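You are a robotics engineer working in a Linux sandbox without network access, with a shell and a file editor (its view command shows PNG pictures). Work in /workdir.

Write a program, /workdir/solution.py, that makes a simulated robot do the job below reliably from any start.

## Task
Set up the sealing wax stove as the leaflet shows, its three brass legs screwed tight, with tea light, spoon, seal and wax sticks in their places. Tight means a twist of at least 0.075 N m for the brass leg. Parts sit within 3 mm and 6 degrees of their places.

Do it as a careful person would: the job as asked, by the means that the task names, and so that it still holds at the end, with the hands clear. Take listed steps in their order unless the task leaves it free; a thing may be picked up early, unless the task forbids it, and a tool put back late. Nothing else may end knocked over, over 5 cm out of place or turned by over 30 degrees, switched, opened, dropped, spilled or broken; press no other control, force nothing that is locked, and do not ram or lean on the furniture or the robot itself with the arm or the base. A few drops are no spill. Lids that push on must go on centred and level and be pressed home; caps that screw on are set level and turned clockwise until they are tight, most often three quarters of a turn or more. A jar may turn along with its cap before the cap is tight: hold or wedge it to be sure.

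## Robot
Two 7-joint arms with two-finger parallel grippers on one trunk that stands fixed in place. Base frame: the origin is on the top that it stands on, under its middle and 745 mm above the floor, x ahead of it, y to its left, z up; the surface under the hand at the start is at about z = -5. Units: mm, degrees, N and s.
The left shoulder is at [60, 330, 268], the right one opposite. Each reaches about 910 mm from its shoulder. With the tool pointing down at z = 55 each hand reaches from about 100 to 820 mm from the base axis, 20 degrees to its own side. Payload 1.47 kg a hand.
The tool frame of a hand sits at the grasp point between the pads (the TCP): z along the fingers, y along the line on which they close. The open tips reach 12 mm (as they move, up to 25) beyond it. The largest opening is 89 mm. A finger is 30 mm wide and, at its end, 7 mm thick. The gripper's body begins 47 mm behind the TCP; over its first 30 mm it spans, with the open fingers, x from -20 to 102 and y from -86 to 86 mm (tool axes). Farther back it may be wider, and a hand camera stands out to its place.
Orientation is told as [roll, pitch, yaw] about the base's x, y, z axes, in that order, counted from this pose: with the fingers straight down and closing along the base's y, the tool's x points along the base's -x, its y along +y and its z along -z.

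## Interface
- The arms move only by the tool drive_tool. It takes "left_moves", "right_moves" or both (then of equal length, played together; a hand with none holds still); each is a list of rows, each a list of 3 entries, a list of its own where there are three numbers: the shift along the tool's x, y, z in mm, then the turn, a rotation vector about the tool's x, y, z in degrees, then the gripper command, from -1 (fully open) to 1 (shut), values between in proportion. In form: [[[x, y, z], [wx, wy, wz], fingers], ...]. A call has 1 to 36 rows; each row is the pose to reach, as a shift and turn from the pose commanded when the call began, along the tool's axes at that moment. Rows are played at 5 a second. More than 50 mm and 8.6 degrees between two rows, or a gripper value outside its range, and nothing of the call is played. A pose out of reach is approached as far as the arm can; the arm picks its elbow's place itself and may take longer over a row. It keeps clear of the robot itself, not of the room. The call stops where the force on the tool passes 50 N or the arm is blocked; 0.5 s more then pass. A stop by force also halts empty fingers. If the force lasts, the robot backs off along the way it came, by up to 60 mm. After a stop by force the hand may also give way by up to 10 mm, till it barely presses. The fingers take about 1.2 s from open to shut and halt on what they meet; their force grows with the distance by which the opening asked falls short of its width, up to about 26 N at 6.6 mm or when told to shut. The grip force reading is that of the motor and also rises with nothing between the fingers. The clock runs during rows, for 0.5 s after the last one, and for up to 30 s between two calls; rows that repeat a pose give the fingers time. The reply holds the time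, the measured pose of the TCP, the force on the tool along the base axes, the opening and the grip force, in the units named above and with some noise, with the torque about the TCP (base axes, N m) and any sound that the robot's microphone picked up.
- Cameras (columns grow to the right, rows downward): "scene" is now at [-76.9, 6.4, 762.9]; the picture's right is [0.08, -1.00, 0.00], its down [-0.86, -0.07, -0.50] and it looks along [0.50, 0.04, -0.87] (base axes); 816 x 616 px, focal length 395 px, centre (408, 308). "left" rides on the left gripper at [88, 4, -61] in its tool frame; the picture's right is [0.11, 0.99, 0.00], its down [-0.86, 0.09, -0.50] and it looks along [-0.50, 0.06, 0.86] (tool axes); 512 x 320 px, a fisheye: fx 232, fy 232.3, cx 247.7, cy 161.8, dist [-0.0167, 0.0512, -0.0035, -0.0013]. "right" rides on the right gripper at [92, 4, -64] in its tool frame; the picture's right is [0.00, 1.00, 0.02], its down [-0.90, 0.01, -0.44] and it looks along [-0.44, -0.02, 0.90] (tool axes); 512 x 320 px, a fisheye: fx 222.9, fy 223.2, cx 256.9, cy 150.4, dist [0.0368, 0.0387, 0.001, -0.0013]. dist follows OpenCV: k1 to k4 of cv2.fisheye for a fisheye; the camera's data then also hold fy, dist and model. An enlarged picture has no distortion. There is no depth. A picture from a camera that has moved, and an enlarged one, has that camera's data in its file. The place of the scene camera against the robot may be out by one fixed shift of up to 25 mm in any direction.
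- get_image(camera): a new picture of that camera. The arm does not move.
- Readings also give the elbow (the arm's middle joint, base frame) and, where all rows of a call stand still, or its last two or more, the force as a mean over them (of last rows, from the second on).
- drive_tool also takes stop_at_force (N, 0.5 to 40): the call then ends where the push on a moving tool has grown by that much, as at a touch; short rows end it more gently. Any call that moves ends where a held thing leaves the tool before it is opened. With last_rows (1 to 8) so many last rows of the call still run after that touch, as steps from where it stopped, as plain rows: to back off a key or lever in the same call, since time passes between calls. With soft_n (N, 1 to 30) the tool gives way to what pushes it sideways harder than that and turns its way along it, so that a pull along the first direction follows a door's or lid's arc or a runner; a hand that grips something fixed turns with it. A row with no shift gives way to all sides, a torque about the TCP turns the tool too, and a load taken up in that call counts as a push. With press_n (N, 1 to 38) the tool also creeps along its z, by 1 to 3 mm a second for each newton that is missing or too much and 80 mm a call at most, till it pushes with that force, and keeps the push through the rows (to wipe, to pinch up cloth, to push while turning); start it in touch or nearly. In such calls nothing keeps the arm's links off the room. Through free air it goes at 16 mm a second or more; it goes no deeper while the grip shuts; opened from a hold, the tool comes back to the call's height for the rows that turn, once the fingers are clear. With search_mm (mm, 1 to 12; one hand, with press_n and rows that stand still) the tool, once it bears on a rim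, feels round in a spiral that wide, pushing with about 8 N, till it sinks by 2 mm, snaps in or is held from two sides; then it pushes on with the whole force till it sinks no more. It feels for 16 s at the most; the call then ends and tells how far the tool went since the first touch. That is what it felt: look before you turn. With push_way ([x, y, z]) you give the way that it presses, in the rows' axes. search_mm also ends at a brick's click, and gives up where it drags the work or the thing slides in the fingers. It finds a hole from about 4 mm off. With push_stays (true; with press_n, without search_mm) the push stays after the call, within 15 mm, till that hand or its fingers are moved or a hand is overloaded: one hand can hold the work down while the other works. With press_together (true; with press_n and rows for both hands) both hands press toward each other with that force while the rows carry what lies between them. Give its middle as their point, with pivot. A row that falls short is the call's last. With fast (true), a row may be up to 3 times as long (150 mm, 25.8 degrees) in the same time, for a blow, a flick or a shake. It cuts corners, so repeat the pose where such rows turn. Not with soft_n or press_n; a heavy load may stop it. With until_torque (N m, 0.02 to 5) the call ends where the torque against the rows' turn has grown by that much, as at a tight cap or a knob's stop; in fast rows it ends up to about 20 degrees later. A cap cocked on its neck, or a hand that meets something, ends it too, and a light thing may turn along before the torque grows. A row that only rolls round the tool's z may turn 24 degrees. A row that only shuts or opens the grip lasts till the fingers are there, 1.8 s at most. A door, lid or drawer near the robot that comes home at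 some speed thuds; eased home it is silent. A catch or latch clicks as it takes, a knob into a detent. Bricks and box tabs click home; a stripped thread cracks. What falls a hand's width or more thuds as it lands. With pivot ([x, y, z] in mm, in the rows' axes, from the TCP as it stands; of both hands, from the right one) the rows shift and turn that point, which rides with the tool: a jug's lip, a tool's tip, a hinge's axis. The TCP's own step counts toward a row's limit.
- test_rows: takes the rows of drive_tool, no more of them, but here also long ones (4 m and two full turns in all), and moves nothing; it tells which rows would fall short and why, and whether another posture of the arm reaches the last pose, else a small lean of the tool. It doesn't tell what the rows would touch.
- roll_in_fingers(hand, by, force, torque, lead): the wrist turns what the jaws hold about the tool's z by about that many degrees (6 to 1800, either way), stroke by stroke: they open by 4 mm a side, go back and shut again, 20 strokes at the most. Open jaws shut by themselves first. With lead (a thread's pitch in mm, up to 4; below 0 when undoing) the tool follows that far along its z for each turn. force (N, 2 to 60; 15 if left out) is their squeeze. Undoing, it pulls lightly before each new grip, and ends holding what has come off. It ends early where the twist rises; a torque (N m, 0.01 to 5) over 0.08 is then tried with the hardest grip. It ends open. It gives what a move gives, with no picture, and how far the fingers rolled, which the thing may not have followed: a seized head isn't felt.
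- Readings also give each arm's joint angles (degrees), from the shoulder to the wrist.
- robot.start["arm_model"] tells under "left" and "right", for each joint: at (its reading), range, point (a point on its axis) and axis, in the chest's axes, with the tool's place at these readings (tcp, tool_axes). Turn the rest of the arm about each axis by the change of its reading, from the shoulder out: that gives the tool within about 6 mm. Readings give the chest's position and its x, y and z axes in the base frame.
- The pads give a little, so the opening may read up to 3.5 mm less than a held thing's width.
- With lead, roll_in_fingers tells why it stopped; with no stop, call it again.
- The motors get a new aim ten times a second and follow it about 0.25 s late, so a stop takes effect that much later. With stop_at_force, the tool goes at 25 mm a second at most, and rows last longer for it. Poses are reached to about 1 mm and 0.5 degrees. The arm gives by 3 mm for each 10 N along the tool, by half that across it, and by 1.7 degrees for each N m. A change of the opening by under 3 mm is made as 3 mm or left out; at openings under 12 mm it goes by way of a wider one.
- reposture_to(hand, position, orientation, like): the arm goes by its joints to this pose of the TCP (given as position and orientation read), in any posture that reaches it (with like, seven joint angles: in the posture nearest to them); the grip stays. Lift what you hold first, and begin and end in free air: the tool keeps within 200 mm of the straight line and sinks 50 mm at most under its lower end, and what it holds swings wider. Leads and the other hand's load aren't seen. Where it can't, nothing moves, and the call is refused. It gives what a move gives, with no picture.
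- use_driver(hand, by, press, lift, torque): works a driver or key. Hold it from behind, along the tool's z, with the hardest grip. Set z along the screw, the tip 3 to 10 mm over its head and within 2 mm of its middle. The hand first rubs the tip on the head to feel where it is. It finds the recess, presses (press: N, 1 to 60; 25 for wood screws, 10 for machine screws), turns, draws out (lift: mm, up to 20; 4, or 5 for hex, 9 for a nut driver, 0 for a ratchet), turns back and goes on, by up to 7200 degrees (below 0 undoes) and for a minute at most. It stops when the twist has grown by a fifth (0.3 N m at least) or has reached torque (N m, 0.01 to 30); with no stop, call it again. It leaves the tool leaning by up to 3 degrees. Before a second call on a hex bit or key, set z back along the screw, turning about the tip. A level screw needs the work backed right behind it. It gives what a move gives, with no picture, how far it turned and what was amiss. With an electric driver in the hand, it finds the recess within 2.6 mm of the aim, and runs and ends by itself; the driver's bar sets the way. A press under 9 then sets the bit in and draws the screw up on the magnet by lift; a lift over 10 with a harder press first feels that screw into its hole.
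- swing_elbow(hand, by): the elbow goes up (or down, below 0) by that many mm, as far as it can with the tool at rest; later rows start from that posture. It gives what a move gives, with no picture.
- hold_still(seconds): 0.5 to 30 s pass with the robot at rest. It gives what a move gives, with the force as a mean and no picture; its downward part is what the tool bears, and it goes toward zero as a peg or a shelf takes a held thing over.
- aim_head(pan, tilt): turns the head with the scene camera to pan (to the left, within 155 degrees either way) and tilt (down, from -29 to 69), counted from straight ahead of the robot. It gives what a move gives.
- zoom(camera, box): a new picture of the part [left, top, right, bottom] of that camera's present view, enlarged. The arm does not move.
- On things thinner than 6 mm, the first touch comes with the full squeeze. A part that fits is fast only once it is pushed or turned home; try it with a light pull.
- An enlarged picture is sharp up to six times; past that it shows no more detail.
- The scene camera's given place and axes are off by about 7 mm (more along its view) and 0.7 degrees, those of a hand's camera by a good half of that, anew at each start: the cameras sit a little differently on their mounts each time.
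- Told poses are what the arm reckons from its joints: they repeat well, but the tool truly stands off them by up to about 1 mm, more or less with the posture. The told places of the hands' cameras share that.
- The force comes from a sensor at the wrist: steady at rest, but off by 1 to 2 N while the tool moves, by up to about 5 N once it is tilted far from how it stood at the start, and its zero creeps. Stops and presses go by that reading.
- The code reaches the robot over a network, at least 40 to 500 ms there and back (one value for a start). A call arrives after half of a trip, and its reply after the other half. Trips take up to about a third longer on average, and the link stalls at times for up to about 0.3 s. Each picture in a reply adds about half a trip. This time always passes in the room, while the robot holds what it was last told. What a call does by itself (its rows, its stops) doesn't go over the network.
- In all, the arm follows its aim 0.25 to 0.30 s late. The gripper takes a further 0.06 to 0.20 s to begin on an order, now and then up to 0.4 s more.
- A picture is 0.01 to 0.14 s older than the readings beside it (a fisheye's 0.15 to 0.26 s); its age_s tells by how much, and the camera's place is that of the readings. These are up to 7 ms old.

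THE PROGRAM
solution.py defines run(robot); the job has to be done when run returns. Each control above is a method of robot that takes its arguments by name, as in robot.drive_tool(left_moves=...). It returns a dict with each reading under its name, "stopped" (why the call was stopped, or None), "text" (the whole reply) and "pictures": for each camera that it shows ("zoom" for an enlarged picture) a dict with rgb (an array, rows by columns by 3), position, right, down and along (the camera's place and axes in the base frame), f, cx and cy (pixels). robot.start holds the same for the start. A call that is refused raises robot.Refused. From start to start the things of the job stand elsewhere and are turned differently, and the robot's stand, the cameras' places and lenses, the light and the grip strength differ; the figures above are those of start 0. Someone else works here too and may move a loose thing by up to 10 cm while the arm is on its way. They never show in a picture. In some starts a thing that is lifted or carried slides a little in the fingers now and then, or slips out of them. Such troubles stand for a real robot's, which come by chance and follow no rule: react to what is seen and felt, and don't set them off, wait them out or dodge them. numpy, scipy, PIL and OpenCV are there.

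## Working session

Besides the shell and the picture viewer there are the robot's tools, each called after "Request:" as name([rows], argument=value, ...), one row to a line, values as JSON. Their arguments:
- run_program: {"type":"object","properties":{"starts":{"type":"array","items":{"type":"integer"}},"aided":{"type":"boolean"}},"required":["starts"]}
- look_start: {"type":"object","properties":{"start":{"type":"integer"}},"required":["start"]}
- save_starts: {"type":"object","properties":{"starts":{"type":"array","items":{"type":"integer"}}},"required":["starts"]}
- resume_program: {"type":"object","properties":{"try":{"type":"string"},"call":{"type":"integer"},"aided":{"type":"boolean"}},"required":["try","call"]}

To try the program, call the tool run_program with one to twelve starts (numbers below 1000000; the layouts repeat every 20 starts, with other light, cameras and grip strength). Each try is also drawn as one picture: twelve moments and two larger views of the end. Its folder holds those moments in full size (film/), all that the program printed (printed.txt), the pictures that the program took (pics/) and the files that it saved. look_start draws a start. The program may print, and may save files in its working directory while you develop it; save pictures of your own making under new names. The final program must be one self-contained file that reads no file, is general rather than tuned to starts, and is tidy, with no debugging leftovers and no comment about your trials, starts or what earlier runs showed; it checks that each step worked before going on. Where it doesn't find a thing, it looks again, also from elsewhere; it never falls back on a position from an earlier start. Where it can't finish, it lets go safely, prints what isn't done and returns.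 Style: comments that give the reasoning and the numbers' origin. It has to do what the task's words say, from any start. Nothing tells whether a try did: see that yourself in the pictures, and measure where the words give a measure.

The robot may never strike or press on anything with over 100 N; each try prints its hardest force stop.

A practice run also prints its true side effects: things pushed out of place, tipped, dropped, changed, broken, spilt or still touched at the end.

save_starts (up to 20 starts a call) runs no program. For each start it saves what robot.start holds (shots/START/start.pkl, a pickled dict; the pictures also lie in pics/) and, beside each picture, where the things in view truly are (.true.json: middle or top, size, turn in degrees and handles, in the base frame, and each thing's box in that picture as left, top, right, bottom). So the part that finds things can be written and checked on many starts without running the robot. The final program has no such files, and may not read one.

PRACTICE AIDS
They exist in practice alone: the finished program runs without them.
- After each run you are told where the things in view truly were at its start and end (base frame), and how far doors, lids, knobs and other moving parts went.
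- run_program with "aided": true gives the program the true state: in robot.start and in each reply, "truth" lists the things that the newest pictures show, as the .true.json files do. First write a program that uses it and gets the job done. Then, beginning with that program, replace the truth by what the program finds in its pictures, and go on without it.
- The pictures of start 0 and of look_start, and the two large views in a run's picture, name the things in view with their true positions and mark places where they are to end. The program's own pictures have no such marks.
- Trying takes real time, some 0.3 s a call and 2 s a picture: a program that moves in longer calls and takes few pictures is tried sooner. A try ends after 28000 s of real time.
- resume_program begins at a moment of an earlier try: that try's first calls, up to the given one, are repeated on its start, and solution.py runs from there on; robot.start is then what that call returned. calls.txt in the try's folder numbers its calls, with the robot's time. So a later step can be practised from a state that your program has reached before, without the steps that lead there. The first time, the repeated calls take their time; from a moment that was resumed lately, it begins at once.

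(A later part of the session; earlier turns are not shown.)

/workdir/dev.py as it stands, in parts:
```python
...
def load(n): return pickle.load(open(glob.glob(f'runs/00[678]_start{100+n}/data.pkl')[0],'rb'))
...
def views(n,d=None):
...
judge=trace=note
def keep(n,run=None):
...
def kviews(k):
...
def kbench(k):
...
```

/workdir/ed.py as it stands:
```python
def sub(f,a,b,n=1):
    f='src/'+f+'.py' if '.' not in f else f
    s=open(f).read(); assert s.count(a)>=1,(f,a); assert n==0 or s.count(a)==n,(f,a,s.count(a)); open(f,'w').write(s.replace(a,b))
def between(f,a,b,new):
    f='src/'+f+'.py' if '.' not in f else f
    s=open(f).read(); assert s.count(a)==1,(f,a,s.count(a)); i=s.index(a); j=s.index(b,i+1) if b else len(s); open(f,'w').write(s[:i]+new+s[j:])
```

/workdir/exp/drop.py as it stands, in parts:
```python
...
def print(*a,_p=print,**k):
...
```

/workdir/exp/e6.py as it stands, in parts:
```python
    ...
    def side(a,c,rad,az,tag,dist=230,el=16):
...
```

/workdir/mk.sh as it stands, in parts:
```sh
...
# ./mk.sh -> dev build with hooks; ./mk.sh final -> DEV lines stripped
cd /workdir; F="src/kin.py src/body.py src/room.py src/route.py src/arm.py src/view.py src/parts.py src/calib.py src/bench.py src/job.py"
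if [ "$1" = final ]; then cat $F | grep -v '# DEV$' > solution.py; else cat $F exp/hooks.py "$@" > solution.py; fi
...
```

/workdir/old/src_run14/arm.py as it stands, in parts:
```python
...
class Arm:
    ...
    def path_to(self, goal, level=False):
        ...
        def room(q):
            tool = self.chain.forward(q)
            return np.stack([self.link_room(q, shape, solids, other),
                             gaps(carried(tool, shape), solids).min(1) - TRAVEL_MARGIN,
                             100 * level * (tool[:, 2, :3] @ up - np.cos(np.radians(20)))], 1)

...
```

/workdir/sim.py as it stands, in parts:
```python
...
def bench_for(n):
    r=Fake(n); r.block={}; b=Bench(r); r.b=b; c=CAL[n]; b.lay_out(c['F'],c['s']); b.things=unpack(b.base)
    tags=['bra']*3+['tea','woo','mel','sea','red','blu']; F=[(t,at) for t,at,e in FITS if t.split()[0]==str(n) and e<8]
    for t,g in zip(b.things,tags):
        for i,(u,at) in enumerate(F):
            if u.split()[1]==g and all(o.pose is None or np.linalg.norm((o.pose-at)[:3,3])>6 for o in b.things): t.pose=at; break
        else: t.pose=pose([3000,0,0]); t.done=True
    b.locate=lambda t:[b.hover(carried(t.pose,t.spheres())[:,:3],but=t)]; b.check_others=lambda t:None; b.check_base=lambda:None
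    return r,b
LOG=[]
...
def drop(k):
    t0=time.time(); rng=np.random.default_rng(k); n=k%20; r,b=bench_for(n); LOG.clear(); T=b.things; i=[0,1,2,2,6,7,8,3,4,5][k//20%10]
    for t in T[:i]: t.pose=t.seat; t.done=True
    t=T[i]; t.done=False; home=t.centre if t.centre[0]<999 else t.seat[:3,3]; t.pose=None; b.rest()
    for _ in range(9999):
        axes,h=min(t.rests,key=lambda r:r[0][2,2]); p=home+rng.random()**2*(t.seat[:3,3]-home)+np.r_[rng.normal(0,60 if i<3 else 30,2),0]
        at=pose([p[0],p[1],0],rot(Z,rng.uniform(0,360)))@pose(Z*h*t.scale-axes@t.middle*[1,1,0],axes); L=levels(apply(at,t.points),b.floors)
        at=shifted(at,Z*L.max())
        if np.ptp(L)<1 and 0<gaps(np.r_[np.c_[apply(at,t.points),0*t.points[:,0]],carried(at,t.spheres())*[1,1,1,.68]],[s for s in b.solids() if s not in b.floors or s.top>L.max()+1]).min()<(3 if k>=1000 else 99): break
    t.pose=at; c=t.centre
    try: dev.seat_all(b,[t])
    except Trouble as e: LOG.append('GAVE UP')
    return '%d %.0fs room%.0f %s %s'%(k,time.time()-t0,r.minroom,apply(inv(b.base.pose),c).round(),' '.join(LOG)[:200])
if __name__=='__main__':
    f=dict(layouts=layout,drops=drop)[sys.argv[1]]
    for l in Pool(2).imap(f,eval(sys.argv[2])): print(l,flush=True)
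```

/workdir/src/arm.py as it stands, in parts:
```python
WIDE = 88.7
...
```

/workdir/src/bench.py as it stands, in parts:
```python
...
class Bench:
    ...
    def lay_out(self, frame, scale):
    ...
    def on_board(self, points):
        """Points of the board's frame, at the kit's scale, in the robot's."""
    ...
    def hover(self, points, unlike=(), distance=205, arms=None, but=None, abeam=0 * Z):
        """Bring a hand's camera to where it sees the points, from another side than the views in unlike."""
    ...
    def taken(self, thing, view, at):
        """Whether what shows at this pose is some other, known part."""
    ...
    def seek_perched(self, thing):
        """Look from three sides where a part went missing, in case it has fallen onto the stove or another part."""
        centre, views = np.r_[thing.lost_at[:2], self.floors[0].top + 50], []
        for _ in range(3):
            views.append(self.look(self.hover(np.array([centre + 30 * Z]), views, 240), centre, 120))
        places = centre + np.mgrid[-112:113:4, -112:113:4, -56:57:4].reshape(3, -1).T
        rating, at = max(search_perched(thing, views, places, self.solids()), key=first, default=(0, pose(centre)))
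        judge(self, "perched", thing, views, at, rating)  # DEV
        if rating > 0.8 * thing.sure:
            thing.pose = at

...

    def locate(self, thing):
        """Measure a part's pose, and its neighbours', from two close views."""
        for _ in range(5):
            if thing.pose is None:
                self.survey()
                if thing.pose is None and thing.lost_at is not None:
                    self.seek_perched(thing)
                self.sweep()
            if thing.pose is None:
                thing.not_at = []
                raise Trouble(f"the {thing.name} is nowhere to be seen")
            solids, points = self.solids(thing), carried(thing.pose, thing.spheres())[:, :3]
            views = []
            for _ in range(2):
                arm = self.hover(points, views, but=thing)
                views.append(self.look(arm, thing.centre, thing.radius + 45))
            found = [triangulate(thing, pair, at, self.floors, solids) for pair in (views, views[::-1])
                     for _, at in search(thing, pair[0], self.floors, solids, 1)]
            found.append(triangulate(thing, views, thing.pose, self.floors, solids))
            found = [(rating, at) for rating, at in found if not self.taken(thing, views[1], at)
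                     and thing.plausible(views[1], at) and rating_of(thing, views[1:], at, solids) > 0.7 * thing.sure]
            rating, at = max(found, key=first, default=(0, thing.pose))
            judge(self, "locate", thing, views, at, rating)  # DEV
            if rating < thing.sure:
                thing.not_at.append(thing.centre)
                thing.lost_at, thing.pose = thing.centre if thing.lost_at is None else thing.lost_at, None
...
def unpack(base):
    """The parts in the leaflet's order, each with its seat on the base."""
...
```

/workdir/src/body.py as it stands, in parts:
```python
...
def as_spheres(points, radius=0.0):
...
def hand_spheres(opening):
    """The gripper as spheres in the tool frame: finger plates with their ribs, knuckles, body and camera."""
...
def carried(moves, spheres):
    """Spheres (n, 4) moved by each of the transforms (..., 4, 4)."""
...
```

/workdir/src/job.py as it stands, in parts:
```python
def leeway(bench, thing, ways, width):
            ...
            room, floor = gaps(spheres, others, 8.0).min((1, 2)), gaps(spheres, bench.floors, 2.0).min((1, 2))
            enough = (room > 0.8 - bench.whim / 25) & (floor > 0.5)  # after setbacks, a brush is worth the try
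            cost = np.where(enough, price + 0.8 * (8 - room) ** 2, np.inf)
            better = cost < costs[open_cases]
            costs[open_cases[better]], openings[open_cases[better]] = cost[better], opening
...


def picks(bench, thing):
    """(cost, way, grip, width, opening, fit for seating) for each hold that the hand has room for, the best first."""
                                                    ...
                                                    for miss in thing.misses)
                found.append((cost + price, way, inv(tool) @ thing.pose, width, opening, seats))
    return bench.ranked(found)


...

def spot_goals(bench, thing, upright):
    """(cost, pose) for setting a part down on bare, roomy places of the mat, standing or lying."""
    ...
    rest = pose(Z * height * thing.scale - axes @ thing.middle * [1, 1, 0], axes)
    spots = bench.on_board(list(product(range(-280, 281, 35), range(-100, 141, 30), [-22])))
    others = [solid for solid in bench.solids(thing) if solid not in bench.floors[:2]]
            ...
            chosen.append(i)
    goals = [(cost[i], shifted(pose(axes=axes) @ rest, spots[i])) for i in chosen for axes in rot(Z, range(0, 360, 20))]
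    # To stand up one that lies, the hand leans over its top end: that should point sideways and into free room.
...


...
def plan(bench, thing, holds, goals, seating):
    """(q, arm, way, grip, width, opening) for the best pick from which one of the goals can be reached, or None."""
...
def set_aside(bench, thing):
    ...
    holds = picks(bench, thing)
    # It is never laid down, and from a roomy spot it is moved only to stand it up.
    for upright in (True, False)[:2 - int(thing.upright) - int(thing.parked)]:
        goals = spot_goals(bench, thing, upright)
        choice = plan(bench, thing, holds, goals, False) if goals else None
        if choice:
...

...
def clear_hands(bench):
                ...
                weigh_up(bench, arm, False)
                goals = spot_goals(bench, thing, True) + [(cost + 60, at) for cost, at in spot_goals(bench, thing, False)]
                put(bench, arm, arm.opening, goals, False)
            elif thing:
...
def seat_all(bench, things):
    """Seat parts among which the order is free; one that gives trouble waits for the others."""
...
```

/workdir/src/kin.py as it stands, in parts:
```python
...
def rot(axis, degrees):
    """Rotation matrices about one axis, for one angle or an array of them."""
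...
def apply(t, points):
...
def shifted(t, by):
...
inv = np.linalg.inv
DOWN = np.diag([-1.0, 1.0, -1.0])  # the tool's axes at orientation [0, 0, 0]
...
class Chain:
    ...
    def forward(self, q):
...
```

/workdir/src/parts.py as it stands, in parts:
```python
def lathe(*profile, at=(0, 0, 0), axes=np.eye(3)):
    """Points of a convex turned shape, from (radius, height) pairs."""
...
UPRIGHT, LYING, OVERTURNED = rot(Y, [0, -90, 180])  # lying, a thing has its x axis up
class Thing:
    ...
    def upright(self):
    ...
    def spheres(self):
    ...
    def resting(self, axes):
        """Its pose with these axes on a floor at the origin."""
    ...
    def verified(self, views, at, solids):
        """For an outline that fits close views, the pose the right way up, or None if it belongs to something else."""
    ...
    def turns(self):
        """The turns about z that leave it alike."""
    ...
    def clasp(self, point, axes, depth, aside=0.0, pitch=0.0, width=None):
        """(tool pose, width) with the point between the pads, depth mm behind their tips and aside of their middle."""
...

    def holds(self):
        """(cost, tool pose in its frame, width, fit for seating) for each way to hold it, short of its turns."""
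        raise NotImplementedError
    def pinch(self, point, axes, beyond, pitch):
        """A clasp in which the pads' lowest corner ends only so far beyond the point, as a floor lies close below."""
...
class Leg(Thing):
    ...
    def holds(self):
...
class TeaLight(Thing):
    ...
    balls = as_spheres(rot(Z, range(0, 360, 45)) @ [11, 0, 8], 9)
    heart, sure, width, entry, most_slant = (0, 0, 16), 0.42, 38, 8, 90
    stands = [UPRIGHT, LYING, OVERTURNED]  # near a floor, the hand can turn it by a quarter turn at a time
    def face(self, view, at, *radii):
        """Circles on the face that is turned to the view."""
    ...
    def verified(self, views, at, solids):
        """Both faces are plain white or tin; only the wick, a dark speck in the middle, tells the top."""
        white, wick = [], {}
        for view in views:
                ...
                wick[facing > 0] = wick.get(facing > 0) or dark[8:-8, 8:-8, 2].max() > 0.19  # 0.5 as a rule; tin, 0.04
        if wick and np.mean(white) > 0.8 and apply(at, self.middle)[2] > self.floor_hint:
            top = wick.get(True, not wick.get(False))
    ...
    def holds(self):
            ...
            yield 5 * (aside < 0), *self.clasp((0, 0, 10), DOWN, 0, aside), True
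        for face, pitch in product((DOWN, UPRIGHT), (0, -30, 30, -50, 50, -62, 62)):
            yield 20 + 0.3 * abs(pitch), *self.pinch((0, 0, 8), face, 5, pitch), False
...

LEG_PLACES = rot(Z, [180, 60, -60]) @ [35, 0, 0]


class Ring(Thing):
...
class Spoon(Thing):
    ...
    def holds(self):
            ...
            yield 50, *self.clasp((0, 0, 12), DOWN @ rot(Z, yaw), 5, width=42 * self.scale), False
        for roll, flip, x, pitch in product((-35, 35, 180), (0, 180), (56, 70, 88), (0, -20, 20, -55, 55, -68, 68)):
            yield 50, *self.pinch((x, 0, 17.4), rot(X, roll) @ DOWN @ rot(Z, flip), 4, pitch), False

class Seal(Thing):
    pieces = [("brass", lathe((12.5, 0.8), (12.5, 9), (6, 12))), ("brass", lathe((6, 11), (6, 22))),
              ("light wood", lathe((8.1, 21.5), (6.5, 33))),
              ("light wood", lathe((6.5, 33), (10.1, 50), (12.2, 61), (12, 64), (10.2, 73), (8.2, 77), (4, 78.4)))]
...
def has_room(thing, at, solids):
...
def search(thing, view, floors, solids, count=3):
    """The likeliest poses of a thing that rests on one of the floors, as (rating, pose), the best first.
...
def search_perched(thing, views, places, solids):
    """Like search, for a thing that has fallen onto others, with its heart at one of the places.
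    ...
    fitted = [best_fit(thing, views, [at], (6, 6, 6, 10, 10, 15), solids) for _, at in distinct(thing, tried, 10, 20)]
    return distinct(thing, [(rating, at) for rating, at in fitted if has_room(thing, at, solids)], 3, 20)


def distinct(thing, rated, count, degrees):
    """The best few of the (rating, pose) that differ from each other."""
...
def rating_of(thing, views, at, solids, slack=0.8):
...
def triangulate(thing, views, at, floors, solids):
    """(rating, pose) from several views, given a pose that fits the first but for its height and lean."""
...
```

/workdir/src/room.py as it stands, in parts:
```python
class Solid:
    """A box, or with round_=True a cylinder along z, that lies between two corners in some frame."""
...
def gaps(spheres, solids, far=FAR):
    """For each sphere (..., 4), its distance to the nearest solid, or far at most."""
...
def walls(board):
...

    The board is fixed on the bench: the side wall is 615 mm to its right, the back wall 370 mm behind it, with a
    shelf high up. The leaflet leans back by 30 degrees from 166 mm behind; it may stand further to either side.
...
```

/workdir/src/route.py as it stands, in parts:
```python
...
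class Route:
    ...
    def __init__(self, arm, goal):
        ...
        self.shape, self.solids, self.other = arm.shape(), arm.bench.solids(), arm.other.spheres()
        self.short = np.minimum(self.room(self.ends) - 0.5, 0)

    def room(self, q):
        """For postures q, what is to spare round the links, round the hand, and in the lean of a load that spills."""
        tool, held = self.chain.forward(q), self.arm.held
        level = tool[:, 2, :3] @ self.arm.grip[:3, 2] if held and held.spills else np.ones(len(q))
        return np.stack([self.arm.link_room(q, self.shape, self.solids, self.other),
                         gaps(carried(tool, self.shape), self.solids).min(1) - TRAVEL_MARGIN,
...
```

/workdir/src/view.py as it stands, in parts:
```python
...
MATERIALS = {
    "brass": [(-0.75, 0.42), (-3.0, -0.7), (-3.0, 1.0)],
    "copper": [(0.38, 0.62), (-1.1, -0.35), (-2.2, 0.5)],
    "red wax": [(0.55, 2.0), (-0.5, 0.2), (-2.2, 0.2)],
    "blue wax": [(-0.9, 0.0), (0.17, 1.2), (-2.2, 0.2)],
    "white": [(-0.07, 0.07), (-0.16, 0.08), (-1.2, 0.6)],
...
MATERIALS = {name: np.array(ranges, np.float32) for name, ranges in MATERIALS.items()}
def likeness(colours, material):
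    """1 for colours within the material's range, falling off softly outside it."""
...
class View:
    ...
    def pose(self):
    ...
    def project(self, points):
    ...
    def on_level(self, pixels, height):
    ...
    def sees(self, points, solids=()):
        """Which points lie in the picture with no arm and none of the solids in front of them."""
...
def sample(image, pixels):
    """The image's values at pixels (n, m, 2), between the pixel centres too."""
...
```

```bash
cd /workdir && cat > e.py <<'E'
from ed import *
P='src/parts.py'; B='src/bench.py'; J='src/job.py'
sub(P,"apply(at, self.middle)[2] > self.floor_hint:","gaps(as_spheres(apply(at, self.middle)), solids) > -3:")
sub(P,'''    return distinct(thing, [(rating, at) for rating, at in fitted if has_room(thing, at, solids)], 3, 20)
''','''    return [(rating, at) for rating, at in fitted if has_room(thing, at, solids)]
''')
between(B,'''        rating, at = max(search_perched(''','''        judge(self, "perched"''','''        rating, at = self.best_of(thing, views, search_perched(thing, views, places, self.solids()), pose(centre))
''')
between(B,'''            found = [triangulate(thing, pair, at''','''            judge(self, "locate"''','''            rating, at = self.measure(thing, views)
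''')
sub(B,"            solids, points = self.solids(thing), carried(thing.pose, thing.spheres())[:, :3]\n            views = []\n","            points, views = carried(thing.pose, thing.spheres())[:, :3], []\n")
sub(B,'''    def locate(self, thing):''','''    def best_of(self, thing, views, found, otherwise):
        """The best (rating, pose) among those found that stands a closer check."""
        solids = self.solids(thing)
        for rating, at in sorted(found, key=first, reverse=True):
            if rating_of(thing, views[1:], at, solids) > 0.7 * thing.sure and not self.taken(thing, views[1:], at):
                at = thing.verified(views, at, solids)
                if at is not None:
                    return rating, at
        return 0, otherwise

    def measure(self, thing, views):
        """(rating, pose) of a part from two close views, whether or not it has kept its place."""
        solids = self.solids(thing)
        found = [triangulate(thing, pair, at, self.floors, solids) for pair in (views, views[::-1])
                 for _, at in search(thing, pair[0], self.floors, solids, 1)]
        found.append(triangulate(thing, views, thing.pose, self.floors, solids))
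        return self.best_of(thing, views, found, thing.pose)

    def locate(self, thing):''')
sub(B,"not self.taken(thing, views[1:], at)","not self.taken(thing, views[1], at)")
between(J,'''def spot_goals(''','''    spots = bench.on_board''','''def spot_goals(bench, thing, axes):
    """(cost, pose) for setting a part down with these axes, at any turn, on bare and roomy places of the mat."""
    rest = shifted(thing.resting(axes), -axes @ thing.middle * [1, 1, 0])
''')
sub(J,"goals = [(cost[i], shifted(pose(axes=axes) @ rest, spots[i])) for i in chosen for axes in rot(Z, range(0, 360, 20))]","goals = [(cost[i], shifted(pose(axes=turn) @ rest, spots[i])) for i in chosen for turn in rot(Z, range(0, 360, 20))]")
between(J,'''    # It is never laid down, and from''','''        choice = plan(bench, thing, holds, goals, False) if goals''','''    for axes in thing.stands:
        # It is never laid down, and from a roomy spot it is moved only to bring it nearer to upright.
        if axes[2, 2] - thing.pose[2, 2] < (0.3 if thing.parked else -0.9):
            break
        goals = spot_goals(bench, thing, axes)
''')
sub(J,'''                goals = spot_goals(bench, thing, True) + [(cost + 60, at) for cost, at in spot_goals(bench, thing, False)]
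''','''                goals = [(cost + 60 * i, at) for i, axes in enumerate(thing.stands)
                         for cost, at in spot_goals(bench, thing, axes)]
''')
sub(J,"found.append((cost + price, way, inv(tool) @ thing.pose, width, opening, seats))","found.append((cost + price, way, inv(hold), width, opening, seats))")
sub('src/route.py','''        self.short = np.minimum(''','''        self.level = arm.held and arm.held.spills and (self.chain.forward(self.ends) @ arm.grip)[:, 2, 2].min() > 0.9
        self.short = np.minimum(''')
sub('src/route.py','''        tool, held = self.chain.forward(q), self.arm.held
        level = tool[:, 2, :3] @ self.arm.grip[:3, 2] if held and held.spills else np.ones(len(q))
''','''        tool = self.chain.forward(q)
        level = tool[:, 2, :3] @ self.arm.grip[:3, 2] if self.level else np.ones(len(q))
''')
E
python e.py; cat > y5.py <<'E'
from dev import *
from multiprocessing import Pool
D=pickle.load(open('tea.pkl','rb'))
def f(i):
    k=D[i]; t0=time.time(); b,t=kbench(k); V=kviews(k); T=k['truth']
    if k['tag']=='locate': r,at=b.measure(t,V)
    else:
        c=V[0].on_level(np.array([256,256.]),b.floors[0].top+50); t.pose=None
        r,at=b.best_of(t,V,search_perched(t,V,c+np.mgrid[-112:113:4,-112:113:4,-56:57:4].reshape(3,-1).T,b.solids()),pose(c))
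    e=np.linalg.norm(apply(at,t.middle)-T['centre']); tilt=np.degrees(np.arccos(np.clip(at[2,2],-1,1)))
    e0=np.linalg.norm(t.centre-T['centre']) if t.pose is not None else -1
    return k['run'][-3:],'%d:%.2f/e%.0f/t%.0f%s'%(k['j'],r,e,abs(tilt-T['tilt']),'(%.0f)'%e0 if e0>5 else ''),time.time()-t0
I=[i for i,k in enumerate(D) if k['tag']==sys.argv[1]][::int(sys.argv[2])]
R={}; tt=[]
for a,s,t in Pool(2).map(f,I): R.setdefault(a,[]).append(s); tt.append(t)
for a in R: print(a,*R[a],end='\n' if len(R[a])>1 else ' | ')
print('time',np.mean(tt),max(tt))
E
time python y5.py locate 1
```

```text
121 42:0.79/e1/t0 | 123 42:0.82/e2/t1 | 124 38:0.65/e0/t1 | 126 39:0.70/e1/t1 | 127 37:0.83/e1/t0 | 128 43:0.75/e1/t0 | 130 39:0.79/e1/t1 | 133 36:0.80/e1/t1 | 136 42:0.82/e1/t1 | 139 42:0.82/e1/t0 | 220 36:0.80/e1/t0 | 222 37:0.79/e1/t0 | 224 41:0.58/e1/t1(7) | 225 39:0.81/e1/t0 | 228 36:0.70/e1/t1 | 229 39:0.81/e1/t1 41:0.76/e0/t1(56) 42:0.81/e0/t1
231 36:0.82/e0/t0 | 232 42:0.74/e2/t1 | 235 35:0.79/e1/t0 | 237 36:0.80/e1/t1 | 238 36:0.71/e1/t1 | 241 45:0.80/e0/t0 48:0.51/e1/t0(32) 50:0.50/e1/t1 52:0.47/e1/t3 54:0.51/e1/t0(32) 56:0.48/e1/t179(31) 58:0.48/e1/t1(31) 60:0.46/e1/t1 62:0.51/e1/t1(31) 64:0.54/e1/t0(31)
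243 42:0.83/e1/t0 | 246 54:0.80/e1/t1 57:0.54/e2/t0 59:0.50/e2/t0 61:0.53/e3/t1 63:0.54/e2/t0 65:0.51/e2/t0 67:0.50/e2/t2 69:0.49/e2/t1 71:0.56/e3/t0 73:0.48/e2/t1 75:0.55/e3/t151
247 36:0.80/e1/t0 | 250 42:0.81/e1/t0 45:0.57/e0/t0 47:0.54/e1/t1 49:0.57/e0/t0 51:0.57/e0/t0 53:0.57/e0/t0 55:0.54/e1/t1 57:0.52/e0/t0 59:0.51/e0/t0 61:0.57/e0/t0 63:0.57/e0/t0
253 39:0.82/e1/t0 42:0.49/e1/t1 44:0.53/e1/t0 46:0.50/e1/t1 48:0.48/e1/t1 50:0.49/e1/t0 52:0.50/e1/t1 54:0.51/e1/t1 56:0.54/e1/t1 58:0.48/e1/t1 60:0.50/e1/t0
256 44:0.79/e1/t1 47:0.74/e1/t0 50:0.51/e0/t0 52:0.49/e0/t1 54:0.50/e0/t1 56:0.49/e0/t1 58:0.49/e0/t1 60:0.49/e1/t2 62:0.52/e0/t1 64:0.50/e0/t1 66:0.52/e0/t1 68:0.48/e0/t1
259 36:0.81/e2/t0 39:0.45/e1/t1(26) 41:0.48/e1/t1 43:0.44/e1/t0(27) 45:0.50/e1/t1 47:0.45/e1/t0(27) 49:0.43/e1/t1(27) 51:0.46/e1/t1(27) 53:0.51/e1/t1 55:0.48/e1/t1 57:0.40/e1/t1(27)
260 43:0.75/e1/t0 | 262 35:0.79/e1/t1 50:0.82/e1/t0 53:0.50/e1/t1 55:0.43/e1/t1 57:0.42/e1/t1 59:0.42/e1/t1 61:0.43/e1/t1 63:0.50/e1/t1 65:0.50/e1/t1 67:0.51/e1/t1 69:0.53/e1/t1 71:0.49/e1/t0
265 39:0.81/e0/t0 42:0.47/e7/t76(10) 44:0.48/e7/t75(8) 46:0.54/e12/t57(9) 48:0.50/e7/t58(11) 50:0.47/e4/t77(10) 52:0.47/e11/t68(10) 54:0.50/e9/t66(7) 56:0.00/e8/t63(8) 58:0.48/e5/t84(7) 60:0.48/e6/t78(10)
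271 36:0.82/e1/t0 | time 1.7578057338451516 2.616966724395752
real	1m43.872s
user	3m20.532s
sys	0m1.309s
```

```bash
cd /workdir && cat > e.py <<'E'
from ed import *
P='src/parts.py'
between(P,'''        white, wick = [], {}''','''    def holds(self):
        for aside in (9, -9):  # off''','''        white, specks = [], []
        for view in views:
            facing, points = self.facing(view, at), apply(at, self.face(view, at, 8, 12, 16))
            seen = view.sees(points, solids) & (abs(facing) > 0.3)
            white += list(likeness(sample(view.colours, view.project(points[None]))[0], MATERIALS["white"])[seen])
            if seen.reshape(3, -1)[0].all():
                patch = points.mean(0) + np.mgrid[-8:8.1:0.5, -8:8.1:0.5].T @ at[:3, :2].T
                dark = cv2.morphologyEx(sample(view.colours, view.project(patch)), cv2.MORPH_BLACKHAT, np.ones((9, 9)))
                specks.append((dark[9:-9, 9:-9, 2].max(), facing))
        if not specks or np.mean(white) < 0.8 or gaps(as_spheres(apply(at, self.middle)), solids) < -3:
            return None
        speck, facing = min(specks)  # the wick is about 0.5 darker than the wax; grain on the tin makes 0.04
        return at if (speck > 0.15) == (facing > 0) else at @ pose(2 * self.middle, OVERTURNED)

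''')
sub(P,"(0, 0, 16), 0.42, 38, 8, 90","(0, 0, 16), 0.39, 38, 8, 90")
E
python e.py; time python y5.py perched 2
```

```text
Still running in the background as job /tmp/bash_jobs.1000/e65122cedcb7 (pid 10231).
```

```bash
cat /tmp/bash_jobs.1000/e65122cedcb7/stdout /tmp/bash_jobs.1000/e65122cedcb7/stderr
```

```text
241 47:0.00/e33/t180 53:0.00/e32/t180 57:0.00/e32/t180 61:0.00/e31/t180
246 56:0.49/e3/t2 60:0.50/e3/t3 64:0.50/e2/t1 68:0.52/e2/t4 72:0.51/e3/t1
250 44:0.53/e1/t2 48:0.50/e1/t1 52:0.51/e1/t2 56:0.54/e1/t2 60:0.55/e1/t2
253 41:0.50/e1/t3 45:0.50/e1/t3 49:0.51/e1/t2 53:0.48/e1/t2 57:0.49/e1/t2
256 49:0.47/e2/t2 53:0.51/e1/t2 57:0.53/e1/t1 61:0.48/e1/t2 65:0.53/e1/t2
259 38:0.00/e30/t0 42:0.00/e31/t0 46:0.00/e31/t0 50:0.48/e1/t4 54:0.48/e0/t4
262 52:0.53/e2/t4 56:0.52/e1/t4 60:0.52/e1/t3 64:0.51/e1/t4 68:0.50/e1/t3
265 41:0.53/e1/t1 45:0.54/e1/t2 49:0.53/e1/t1 53:0.50/e6/t59 57:0.52/e10/t63
time 48.560164445485825 65.94085240364075

real	16m13.319s
user	29m59.006s
sys	1m12.258s
```

```bash
cd /workdir && cat > e.py <<'E'
from ed import *
P='src/parts.py'; B='src/bench.py'; J='src/job.py'
between(B,'''    def best_of(self''','''    def locate(self, thing):''','''    def measure(self, thing, views, found):
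        """The best (rating, pose) that stands a closer check, of those found and those on a floor in these views."""
        solids = self.solids(thing)
        found = found + [triangulate(thing, order, at, self.floors, solids) for order in (views, views[::-1])
                         for _, at in search(thing, order[0], self.floors, solids, 1)]
        for rating, at in sorted(found, key=first, reverse=True):
            if rating_of(thing, views[1:], at, solids) > 0.7 * thing.sure and not self.taken(thing, views[1], at):
                at = thing.verified(views, at, solids)
                if at is not None:
                    return rating, at
        return 0, thing.seat

''')
sub(B,"self.best_of(thing, views, search_perched(thing, views, places, self.solids()), pose(centre))","self.measure(thing, views, search_perched(thing, views, places, self.solids()))")
sub(B,"            rating, at = self.measure(thing, views)\n","            unmoved = triangulate(thing, views, thing.pose, self.floors, self.solids(thing))\n            rating, at = self.measure(thing, views, [unmoved])\n")
E
python e.py; cat > y2.py <<'E'
from dev import *
D=[]
for d in sorted(glob.glob('runs/019_start*')+glob.glob('runs/020_start*')+glob.glob('runs/026_start*')):
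    try: K=pickle.load(open(d+'/keep.pkl','rb'))
    except Exception as e: continue
    D+=[dict(k,run=d[5:],j=j) for j,k in enumerate(K) if k['i']==5 and k['tag'] in('locate','seated') and k['truth']]
pickle.dump(D,open('spoon.pkl','wb')); print(len(D))
E
python y2.py; cat > y6.py <<'E'
from dev import *
from multiprocessing import Pool
D=pickle.load(open('spoon.pkl','rb'))
def f(i):
    k=D[i]; t0=time.time(); b,t=kbench(k); V=kviews(k); T=k['truth']; S=b.solids(t)
    r,at=b.measure(t,V,[triangulate(t,V,t.pose,b.floors,S)])
    e=np.linalg.norm(apply(at,t.middle)-T['centre']); tilt=np.degrees(np.arccos(np.clip(at[2,2],-1,1)))
    s=''
    for v in V:
        c=sample(v.colours,v.project(apply(at,lathe((3,11),(6,11),(9,11),(18.5,12))*t.scale)[None]))[0]
        s+=' %.2f'%(np.percentile(c[:180,0]+c[:180,1],80)-np.median(c[180:,0]+c[180:,1]))
    return k['run'][-3:],'%d:%.2f/e%.0f/t%.0f%s[%s]'%(k['j'],r,e,abs(tilt-T['tilt']),'U' if T['tilt']>90 else '',s[1:]),time.time()-t0
I=[i for i,k in enumerate(D) if k['tag']=='locate']
R={}; tt=[]
for a,s,t in Pool(2).map(f,I): R.setdefault(a,[]).append(s); tt.append(t)
for a in R: print(a,*R[a],end='\n' if len(R[a])>2 else ' | ')
print('time',np.mean(tt),max(tt))
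E
time python y6.py
```

```text
99
121 53:0.72/e1/t1[0.69 1.11] | 123 50:0.55/e1/t1[0.46 1.01] | 124 48:0.72/e1/t0[0.60 1.03] 51:0.78/e1/t0[0.90 0.89] | 126 48:0.67/e0/t1[0.52 0.77] | 127 46:0.72/e2/t0[0.46 0.99] 50:0.75/e2/t1[0.88 0.99] 53:0.77/e2/t1[0.92 0.92]
128 52:0.80/e1/t1[1.03 1.05] | 130 48:0.70/e2/t1[0.49 0.97] | 133 44:0.75/e1/t0[0.78 0.91] | 136 53:0.70/e2/t0[0.89 1.15] | 139 53:0.59/e1/t0[0.66 0.93] | 220 44:0.54/e1/t1[0.65 0.78] | 222 48:0.57/e1/t1[1.15 0.46] | 224 50:0.70/e2/t0[0.63 0.94] 53:0.79/e1/t0[0.73 0.91] | 225 47:0.61/e2/t1[0.52 0.72] 50:0.74/e2/t1[0.82 0.93] 53:0.73/e2/t1[0.79 0.86]
228 44:0.65/e1/t1[0.52 0.95] | 229 51:0.72/e0/t1[0.80 0.98] | 231 44:0.59/e2/t1[0.42 0.81] | 232 51:0.73/e2/t1[1.13 0.88] | 235 43:0.60/e2/t1[0.88 0.41] | 237 44:0.70/e1/t0[0.54 0.82] | 238 44:0.67/e1/t1[0.53 1.00] | 241 72:0.67/e1/t1[0.44 1.07] 75:0.56/e2/t1[0.96 0.79] 82:0.71/e2/t1[0.97 0.51]
243 59:0.63/e1/t0[1.01 0.57] 65:0.35/e11/t14[0.09 0.24] | 246 81:0.65/e1/t1[0.74 0.66] 84:0.58/e0/t1[1.02 0.59] | 247 44:0.79/e2/t0[1.10 0.92] 47:0.78/e1/t0[0.93 1.22] 50:0.56/e1/t0[0.97 1.08] 53:0.78/e2/t1[0.81 1.21]
250 69:0.67/e1/t0[0.83 0.64] 72:0.70/e1/t1U[0.19 -0.04] 73:0.66/e1/t2U[0.02 0.07] 74:0.61/e1/t1U[-0.12 -0.08]
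253 75:0.75/e0/t1[1.04 1.00] | 256 75:0.67/e2/t0[0.70 0.75] 78:0.59/e0/t0[0.97 -0.02] | 259 66:0.61/e0/t1[0.56 0.75] 69:0.67/e1/t1[0.80 0.53] | 260 52:0.54/e1/t1[0.61 0.80] | 265 69:0.82/e2/t0[1.06 1.02] 72:0.65/e1/t0[1.13 0.81] 73:0.71/e1/t0[0.76 0.89] 77:0.61/e1/t2[0.52 0.94] 81:0.70/e1/t1[0.83 0.79] 82:0.66/e1/t0[0.91 0.67] 83:0.64/e1/t1[0.66 0.84] 84:0.64/e1/t0[0.93 0.64] 85:0.66/e1/t1[0.82 0.63]
271 47:0.79/e2/t1[1.00 1.03] 50:0.70/e1/t0U[0.02 0.00] 54:0.67/e1/t1U[-0.04 0.02] 55:0.70/e1/t1U[0.03 0.01] 56:0.69/e1/t1U[-0.03 0.03] 57:0.71/e1/t0U[0.01 0.05] 58:0.59/e1/t1U[0.02 -0.04]
time 3.600520446896553 7.566197633743286
real	2m0.261s
user	3m47.402s
sys	0m0.755s
```

```bash
cd /workdir && cat > e.py <<'E'
from ed import *
sub('sim.py',"axes,h=min(t.rests,key=lambda r:r[0][2,2]);","axes=t.stands[-1]; h=t.resting(axes)[2,3]/t.scale;")
sub('sim.py',"    b.locate=lambda t:[b.hover(carried(t.pose,t.spheres())[:,:3],but=t)];","""    def loc(t):
        if type(t) is Spoon and t.pose[2,0]>.7: t.pose=pose(t.pose[:3,3]*[1,1,0]+b.floors[0].top*Z,rot(Z,np.degrees(np.arctan2(t.pose[1,0],t.pose[0,0]))))@t.resting(t.stands[0])
        b.hover(carried(t.pose,t.spheres())[:,:3],but=t)
    b.locate=loc;""")
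sub('sim.py',"if __name__==","""def kept(a):
    n,j=a; t0=time.time(); k=keep(n)[j]; r,b=bench_for(n%20); LOG.clear(); b.lay_out(k['base'],k['s']); b.things=unpack(b.base)
    for t,p,d in zip(b.things,k['poses'],k['done']): t.pose,t.done=p,d
    t=b.things[k['i']]; V=kviews(k); b.rest()
    if k['tag']=='locate': t.pose=b.measure(t,V,[triangulate(t,V,t.pose,b.floors,b.solids(t))])[1]
    else: t.pose=b.measure(t,V,search_perched(t,V,np.array(k['truth']['centre'])+np.mgrid[-20:21:4,-20:21:4,-20:21:4].reshape(3,-1).T,b.solids()))[1]
    s='tilt%.0f'%np.degrees(np.arccos(t.pose[2,2]))
    try: dev.seat_all(b,[t])
    except Trouble as e: LOG.append('GAVE UP')
    return '%s %.0fs %s %s'%(a,time.time()-t0,s,' '.join(LOG).replace('no hand can bring the','nh').replace(' to its seat','')[:200])
if __name__==""")
sub('sim.py',"drops=drop)","drops=drop,kept=kept)")
E
python e.py; time python sim.py kept "[(241,50),(246,57),(250,45),(253,42),(256,50),(259,41),(262,53),(265,41),(250,73),(271,54),(265,82),(243,53),(253,104),(262,45)]"
```

```text
(241, 50) 11s tilt179 ligL0>0@120lie ligL60>30@80lie ligL29>60@117 ligL0>0@112
(246, 57) 3s tilt165 !nh tea light !nh tea light !nh tea light !nh tea light !nh tea light !nh tea light !nh tea light GAVE UP
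(250, 45) 12s tilt180 ligL0>0@130lie ligL60>30@90lie ligL29>60@127 ligL0>0@121
(253, 42) 2s tilt1 ligL0>0@115
(256, 50) 2s tilt0 ligR0>0@122
(259, 41) 2s tilt1 ligR1>0@115
(262, 53) 2s tilt1 ligL0>0@121
(265, 41) 11s tilt91 seaL0>0@130 !nh tea light ligL15>0@127lie ligL29>60@123 ligL0>0@117
(250, 73) 8s tilt171 spoL60>57@121lie spoL15>8@121
(271, 54) 9s tilt172 seaR0>0@108 !nh spoon !nh spoon !nh spoon !nh spoon !nh spoon !nh spoon !nh spoon GAVE UP
(265, 82) 6s tilt39 spoL31>43@123lie spoL7>0@117
(243, 53) 7s tilt61 rinL36>25@179 rinL0>0@115
(253, 104) 11s tilt90 bluR30>38@108lie bluL44>45@110 bluR0>0@115
(262, 45) 7s tilt91 ligL0>0@93 rinL0>0@93 !nh brass leg !nh brass leg !nh brass leg !nh brass leg !nh brass leg !nh brass leg !nh brass leg GAVE UP
real	0m48.681s
user	1m32.153s
sys	0m0.405s
```

```bash
cd /workdir && cat > y7.py <<'E'
from sim import *
def st(n,j):
    k=keep(n)[j]; r,b=bench_for(n%20); LOG.clear(); b.lay_out(k['base'],k['s']); b.things=unpack(b.base)
    for t,p,d in zip(b.things,k['poses'],k['done']): t.pose,t.done=p,d
    t=b.things[k['i']]; V=kviews(k); b.rest(); t.pose=b.measure(t,V,[triangulate(t,V,t.pose,b.floors,b.solids(t))])[1]; return b,t
for n,j in eval(sys.argv[1]):
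    b,t=st(n,j); b.whim=60; print(n,len(picks(b,t)),apply(t.pose,t.points)[:,2].min()-b.floors[0].top,[(u.name,u.done,None if u.pose is None else apply(inv(b.base.pose),u.centre).round()) for u in b.things])
    out=[]
    for c,h,w,s in t.holds():
        for tool in t.pose@np.array(t.turns())@h:
            if tool[2,2]<-.42 and abs(tool[2,1])<.53:
                sh=np.r_[hand_spheres(min(w+4.5,WIDE)),hand_spheres(w)]; sh[sh[:,3]>12,3]+=3; sp=carried(tool,sh); S=b.solids(t)
                g=[gaps(sp,[s]).min() for s in S]; i=np.argsort(g)[:2]; out.append((round(g[i[0]],1),i,round(g[i[1]],1),round(w),round(np.degrees(np.arccos(-tool[2,2]))),sh[gaps(sp,[S[i[0]]]).argmin()]))
    for o in sorted(out,key=first)[-4:]: print(o)
E
python y7.py "[(271,54),(262,45)]"
```

```text
271 1 -0.010105173002866508 [('brass leg', True, array([-80.,  -0.,  26.])), ('brass leg', True, array([-29.,  29.,  26.])), ('brass leg', True, array([-29., -29.,  26.])), ('tea light', True, array([-46.,  -0.,  -0.])), ('stove ring', True, array([-46.,  -0.,  48.])), ('spoon', False, array([-13., -81., -11.])), ('seal', False, array([ 69., 107.,  17.])), ('red wax stick', False, array([277., -58.,  17.])), ('blue wax stick', False, array([233., -37.,  17.]))]
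(np.float64(-4.1), array([35, 25]), np.float64(-1.0), 11, 63, array([  0.  , -47.28, -57.26,  18.  ]))
(np.float64(-1.4), array([35, 25]), np.float64(-0.8), 11, 12, array([  0.  ,  47.28, -57.26,  18.  ]))
(np.float64(-1.4), array([35, 25]), np.float64(-0.8), 11, 12, array([  0.  , -47.28, -57.26,  18.  ]))
(np.float64(3.2), array([13, 25]), np.float64(3.2), 11, 63, array([-12.5 , -11.05,  21.58,   3.5 ]))
262 0 -11.32414906696576 [('brass leg', True, array([-78.,  -0.,  26.])), ('brass leg', False, array([-121.,  185.,  -25.])), ('brass leg', True, array([-29., -29.,  26.])), ('tea light', False, array([-99., 104., -13.])), ('stove ring', False, array([-198.,   47.,  -16.])), ('spoon', False, array([185.,  97., -14.])), ('seal', False, array([ 292., -118.,   16.])), ('red wax stick', False, array([269., -79.,  17.])), ('blue wax stick', False, array([230., -56.,  17.]))]
(np.float64(-5.0), array([12, 13]), np.float64(1.3), 51, 50, array([12.5 , 29.02, 19.06,  3.5 ]))
(np.float64(-3.9), array([32, 12]), np.float64(-0.9), 51, 60, array([-42.,   6., -90.,  20.]))
(np.float64(-3.8), array([12, 13]), np.float64(0.7), 51, 53, array([12.5 , 29.02, 19.06,  3.5 ]))
(np.float64(-3.0), array([12, 13]), np.float64(0.4), 51, 55, array([12.5 , 29.02, 19.06,  3.5 ]))
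```

```bash
cd /workdir && cat > e.py <<'E'
from ed import *
P='src/parts.py'
between(P,'''        for roll, flip, x, pitch in product((-35''','''

class Seal''','''        rolls, pitches = (-40, -20, 20, 40, 160, 180, 200), (0, -14, 14, -35, 35, -55, 55, -68, 68)
        for roll, flip, x, pitch, beyond in product(rolls, (0, 180), (56, 70, 88), pitches, (4, 2.5)):  # after a fall
            cost = 90 - 10 * beyond + 20 * abs(np.sin(np.radians(roll)))
            yield cost, *self.pinch((x, 0, 17.4), rot(X, roll) @ DOWN @ rot(Z, flip), beyond, pitch), False
''')
between(P,'''        for face, pitch in product((DOWN, UPRIGHT)''','''

LEG_PLACES''','''        pitches = (0, -15, 15, -30, 30, -50, 50, -62, 62)
        for (face, way), pitch, z in product(((DOWN, 1), (UPRIGHT, -1)), pitches, (0, 3, 7)):  # from either face
            yield 20 + 0.3 * abs(pitch) + 2 * z, *self.pinch((0, 0, 8 + way * z), face, 5, pitch), False
        for aside in (9, -9):
            yield 25, *self.clasp((0, 0, 6), UPRIGHT, 0, aside), False
        for flip, pitch, aside in product((0, 180), pitches, (0, -11, 11)):  # on its side
            yield 20 + 0.3 * abs(pitch), *self.clasp((0, 0, 9), LYING @ rot(Z, flip), 3, aside, pitch), False
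''')
between('src/room.py','''    The board is fixed on the bench''',None,'''    The side wall is 615 mm to its right, the back wall 370 mm behind it, with a shelf high up. The leaflet leans
    back by 30 degrees from about 172 mm behind, or a little nearer; it may stand further to either side.
    """
    leaflet = board @ pose((0, 172, -12), rot(X, -28))
    return [
        Solid(board, (612, -2000, -100), (900, 600, 2000)), Solid(board, (-2000, 365, -100), (900, 600, 2000)),
        Solid(board, (-700, 120, 620), (900, 600, 2000)),
        Solid(leaflet, (-300, 0, -100), (300, 200, 50)), Solid(leaflet, (-300, -5, 50), (300, 200, 305)),
    ]
''')
sub('sim.py',"if __name__==","""def gutter(k):
    t0=time.time(); rng=np.random.default_rng(k); n=k%20; r,b=bench_for(n); LOG.clear(); T=b.things; t=T[2]
    for u in T[:2]: u.pose=u.seat; u.done=True
    b.rest(); s=t.scale; F=pose(b.on_board((0,20,-34)),b.board.pose[:3,:3]); y=rng.uniform(160*s+7.5*s,max(160*s+7.5*s,169))
    t.pose=F@pose((rng.uniform(-200,200),y,0),rot(Z,rng.choice([0,180])))@t.resting(LYING); t.done=False; c=t.centre
    try: dev.seat_all(b,[t])
    except Trouble as e: LOG.append('GAVE UP')
    return '%d %.0fs s%.2f %s %s'%(k,time.time()-t0,s,apply(inv(F),c).round(),' '.join(LOG).replace('no hand can bring the brass leg to its seat','')[:150])
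if __name__==""")
sub('sim.py',"kept=kept)","kept=kept,gutter=gutter)")
E
python e.py; python sim.py kept "[(246,57),(271,54),(262,45)]"; python sim.py gutter "range(16)"
```

```text
(246, 57) 23s tilt165 ligR58>49@237lie ligL59>30@83lie ligR29>60@140 ligR0>0@114
(271, 54) 13s tilt172 spoL32>88@221lie spoL7>0@120
(262, 45) 15s tilt91 legR53>38@74lie legL59>29@147 legL0>0@121
0 7s s0.99 [-119.  168.    7.] ligL0>0@90 ! ! ! ! ! ! ! GAVE UP
1 11s s0.93 [155. 163.   7.] legL45>0@68lie legL44>45@79 legL0>0@111
2 11s s0.95 [-106.  161.    7.] ligL0>0@93 rinL0>0@93 ! legR40>54@113lie legR44>45@154 legL0>0@121
3 11s s0.94 [-131.  159.    7.] ligR0>0@87 rinL0>0@87 ! ! ! legR30>0@77lie legL59 !replan>29@223 legL0>0@115
4 12s s0.93 [ 30. 168.   7.] ligR0>0@92 spoR1>7@94 ! legR55>54@108lie legL14>76@731 legR0>0@120
5 8s s0.93 [ 98. 166.   7.] legL54>54@74lie legL27>62@93 legL0>0@118
6 5s s0.98 [-36. 167.   7.] ligR0>0@85 ! ! ! ! ! ! ! GAVE UPmultiprocessing.pool.RemoteTraceback: 
"""
Traceback (most recent call last):
  File "/workdir/sim.py", line 104, in gutter
    try: dev.seat_all(b,[t])
         ~~~~~~~~~~~~^^^^^^^
  File "src/job.py", line 432, in seat_all
    advance(bench, thing)
    ~~~~~~~^^^^^^^^^^^^^^
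  File "src/job.py", line 393, in advance
    if set_aside(bench, other):
       ~~~~~~~~~^^^^^^^^^^^^^^
  File "src/job.py", line 369, in set_aside
    goals = spot_goals(bench, thing, axes)
  File "src/job.py", line 68, in spot_goals
    free = gaps(as_spheres([apply(at, 130 * Z) + 40 * Z for _, at in goals]), others, 110.0)
  File "src/room.py", line 33, in gaps
    lowest, highest = low.min(1), high.max(1)
                      ~~~~~~~^^^
ValueError: zero-size array to reduction operation minimum which has no identity
"""

The above exception was the direct cause of the following exception:

Traceback (most recent call last):
  File "/workdir/sim.py", line 109, in <module>
    for l in Pool(2).imap(f,eval(sys.argv[2])): print(l,flush=True)
             ~~~~~~~~~~~~^^^^^^^^^^^^^^^^^^^^^
ValueError: zero-size array to reduction operation minimum which has no identity
```

```bash
cd /workdir && cat > e.py <<'E'
from ed import *
sub('src/room.py',"low.min(1), high.max(1)","low.min(1, initial=np.inf), high.max(1, initial=-np.inf)")
between('src/job.py',"            enough = (room > 0.8","            better =","""            enough = np.minimum(room - 0.8, floor - 0.5) > -bench.whim / 25  # after setbacks, a brush is worth the try
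            cost = np.where(enough, price + 0.8 * (8 - room) ** 2 + 80 * np.maximum(0.5 - floor, 0), np.inf)
""")
E
python e.py; python sim.py gutter "[0,6,*range(7,20)]"
```

```text
0 11s s0.99 [-119.  168.    7.] ligL0>0@90 ! ! ! legL50>20@71lie legR14>76@158 legR0>0@119
6 12s s0.98 [-36. 167.   7.] ligR0>0@85 ! ! ! legR50>20@66lie legL44>45@110 legL0>0@113multiprocessing.pool.RemoteTraceback: 
"""
Traceback (most recent call last):
  File "/workdir/sim.py", line 104, in gutter
    try: dev.seat_all(b,[t])
         ~~~~~~~~~~~~^^^^^^^
  File "src/job.py", line 432, in seat_all
    advance(bench, thing)
    ~~~~~~~^^^^^^^^^^^^^^
  File "src/job.py", line 393, in advance
    if set_aside(bench, other):
       ~~~~~~~~~^^^^^^^^^^^^^^
  File "src/job.py", line 369, in set_aside
    goals = spot_goals(bench, thing, axes)
  File "src/job.py", line 68, in spot_goals
    free = gaps(as_spheres([apply(at, 130 * Z) + 40 * Z for _, at in goals]), others, 110.0)
  File "src/room.py", line 41, in gaps
    return least.reshape(spheres.shape[:-1])
           ~~~~~~~~~~~~~^^^^^^^^^^^^^^^^^^^^
ValueError: cannot reshape array of size 0 into shape ()
"""

The above exception was the direct cause of the following exception:

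Traceback (most recent call last):
  File "/workdir/sim.py", line 109, in <module>
    for l in Pool(2).imap(f,eval(sys.argv[2])): print(l,flush=True)
             ~~~~~~~~~~~~^^^^^^^^^^^^^^^^^^^^^
ValueError: cannot reshape array of size 0 into shape ()
```

```bash
cd /workdir && cat > e.py <<'E'
from ed import *
between('src/job.py',"    chosen = []\n","\n\ndef placing","""    chosen = []
    for i in np.argsort(cost):
        if len(chosen) < 6 and all(np.linalg.norm(spots[i] - spots[j]) > 60 for j in chosen):
            chosen.append(i)
    goals = []
    for i, turn in product(chosen, rot(Z, range(0, 360, 20))):
        at = shifted(pose(axes=turn) @ rest, spots[i])
        if gaps(carried(at, thing.spheres()), others).min() > 14:
            # To stand up one that lies, the hand leans over its top end: that should point sideways and into free room.
            free = gaps(as_spheres(apply(at, 130 * Z) + 40 * Z), others, 110.0)
            goals.append((cost[i] + 15 * abs(at[0, 2]) + 0.4 * (110 - free), at))
    return goals
""")
E
python e.py; python sim.py gutter "range(7,20)"; grep -n "def leeway" -A4 src/job.py
```

```text
7 17s s0.95 [184. 165.   7.] spoR8>7@198 legL50>20@74lie legL59>29@111 legL0>0@121
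8 18s s0.94 [169. 162.   7.] !replan spoR0>0@89 ! legL45>0@70lie legR59>29@105 legR0>0@114
9 12s s0.98 [-112.  168.    7.] ligL0>0@93 rinL0>0@93 ! ! ! legL53>38@75lie legL14>76@160 legR0>0@121
10 15s s0.95 [-91. 169.   7.] ligL0>0@93 ! legR55>54@172lie legR44>45@88 legR0>0@133
11 15s s0.97 [ 26. 163.   7.] spoR7>7@197 ligL0>0@92 ! ! legR45>0@78lie legL44>45@117 legL0>0@121
12 13s s0.97 [152. 165.   7.] spoL8>7@90 ! ! legR45>0@141lie legR27>62@118 legL0>0@116
13 9s s1.00 [115. 169.   7.] spoR0>7@114 ! ! ! ! ! ! ! GAVE UP
14 18s s0.97 [-82. 168.   7.] spoR8>7@96 ligL0>0@93 rinL0>0@93 ! ! legL53>38@78lie legR44>45@89 legR0>0@122
15 17s s0.96 [100. 166.   7.] spoL8>7@87 ligL0>0@85 ! legR53>38@104lie legR27>62@87 legR0>0@113
16 12s s0.98 [ -1. 167.   7.] ! ! ! legR50>20@74lie legR59>29@147 legR0>0@122
17 12s s0.93 [-161.  167.    7.] legR60>0@141lie legR44>45@284 legL0>0@120
18 18s s0.97 [113. 165.   7.] spoR8>7@126 ! ! legR45>0@78lie legR44>45@92 legR0>0@121
19 15s s0.93 [145. 161.   7.] legR45>0@74lie legL44>45@83 legL0>0@115
3:def leeway(bench, thing, ways, width):
4-    """For each way of the hand, (cost, opening): the widest opening round this width that leaves room to spare."""
5-    ways = np.reshape(ways, (-1, 3, 4, 4))
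6-    ways = np.concatenate([ways, (ways[:, 1:] + ways[:, :-1]) / 2], 1)
7-    others = [solid for solid in bench.solids(thing) if solid not in bench.floors]
```

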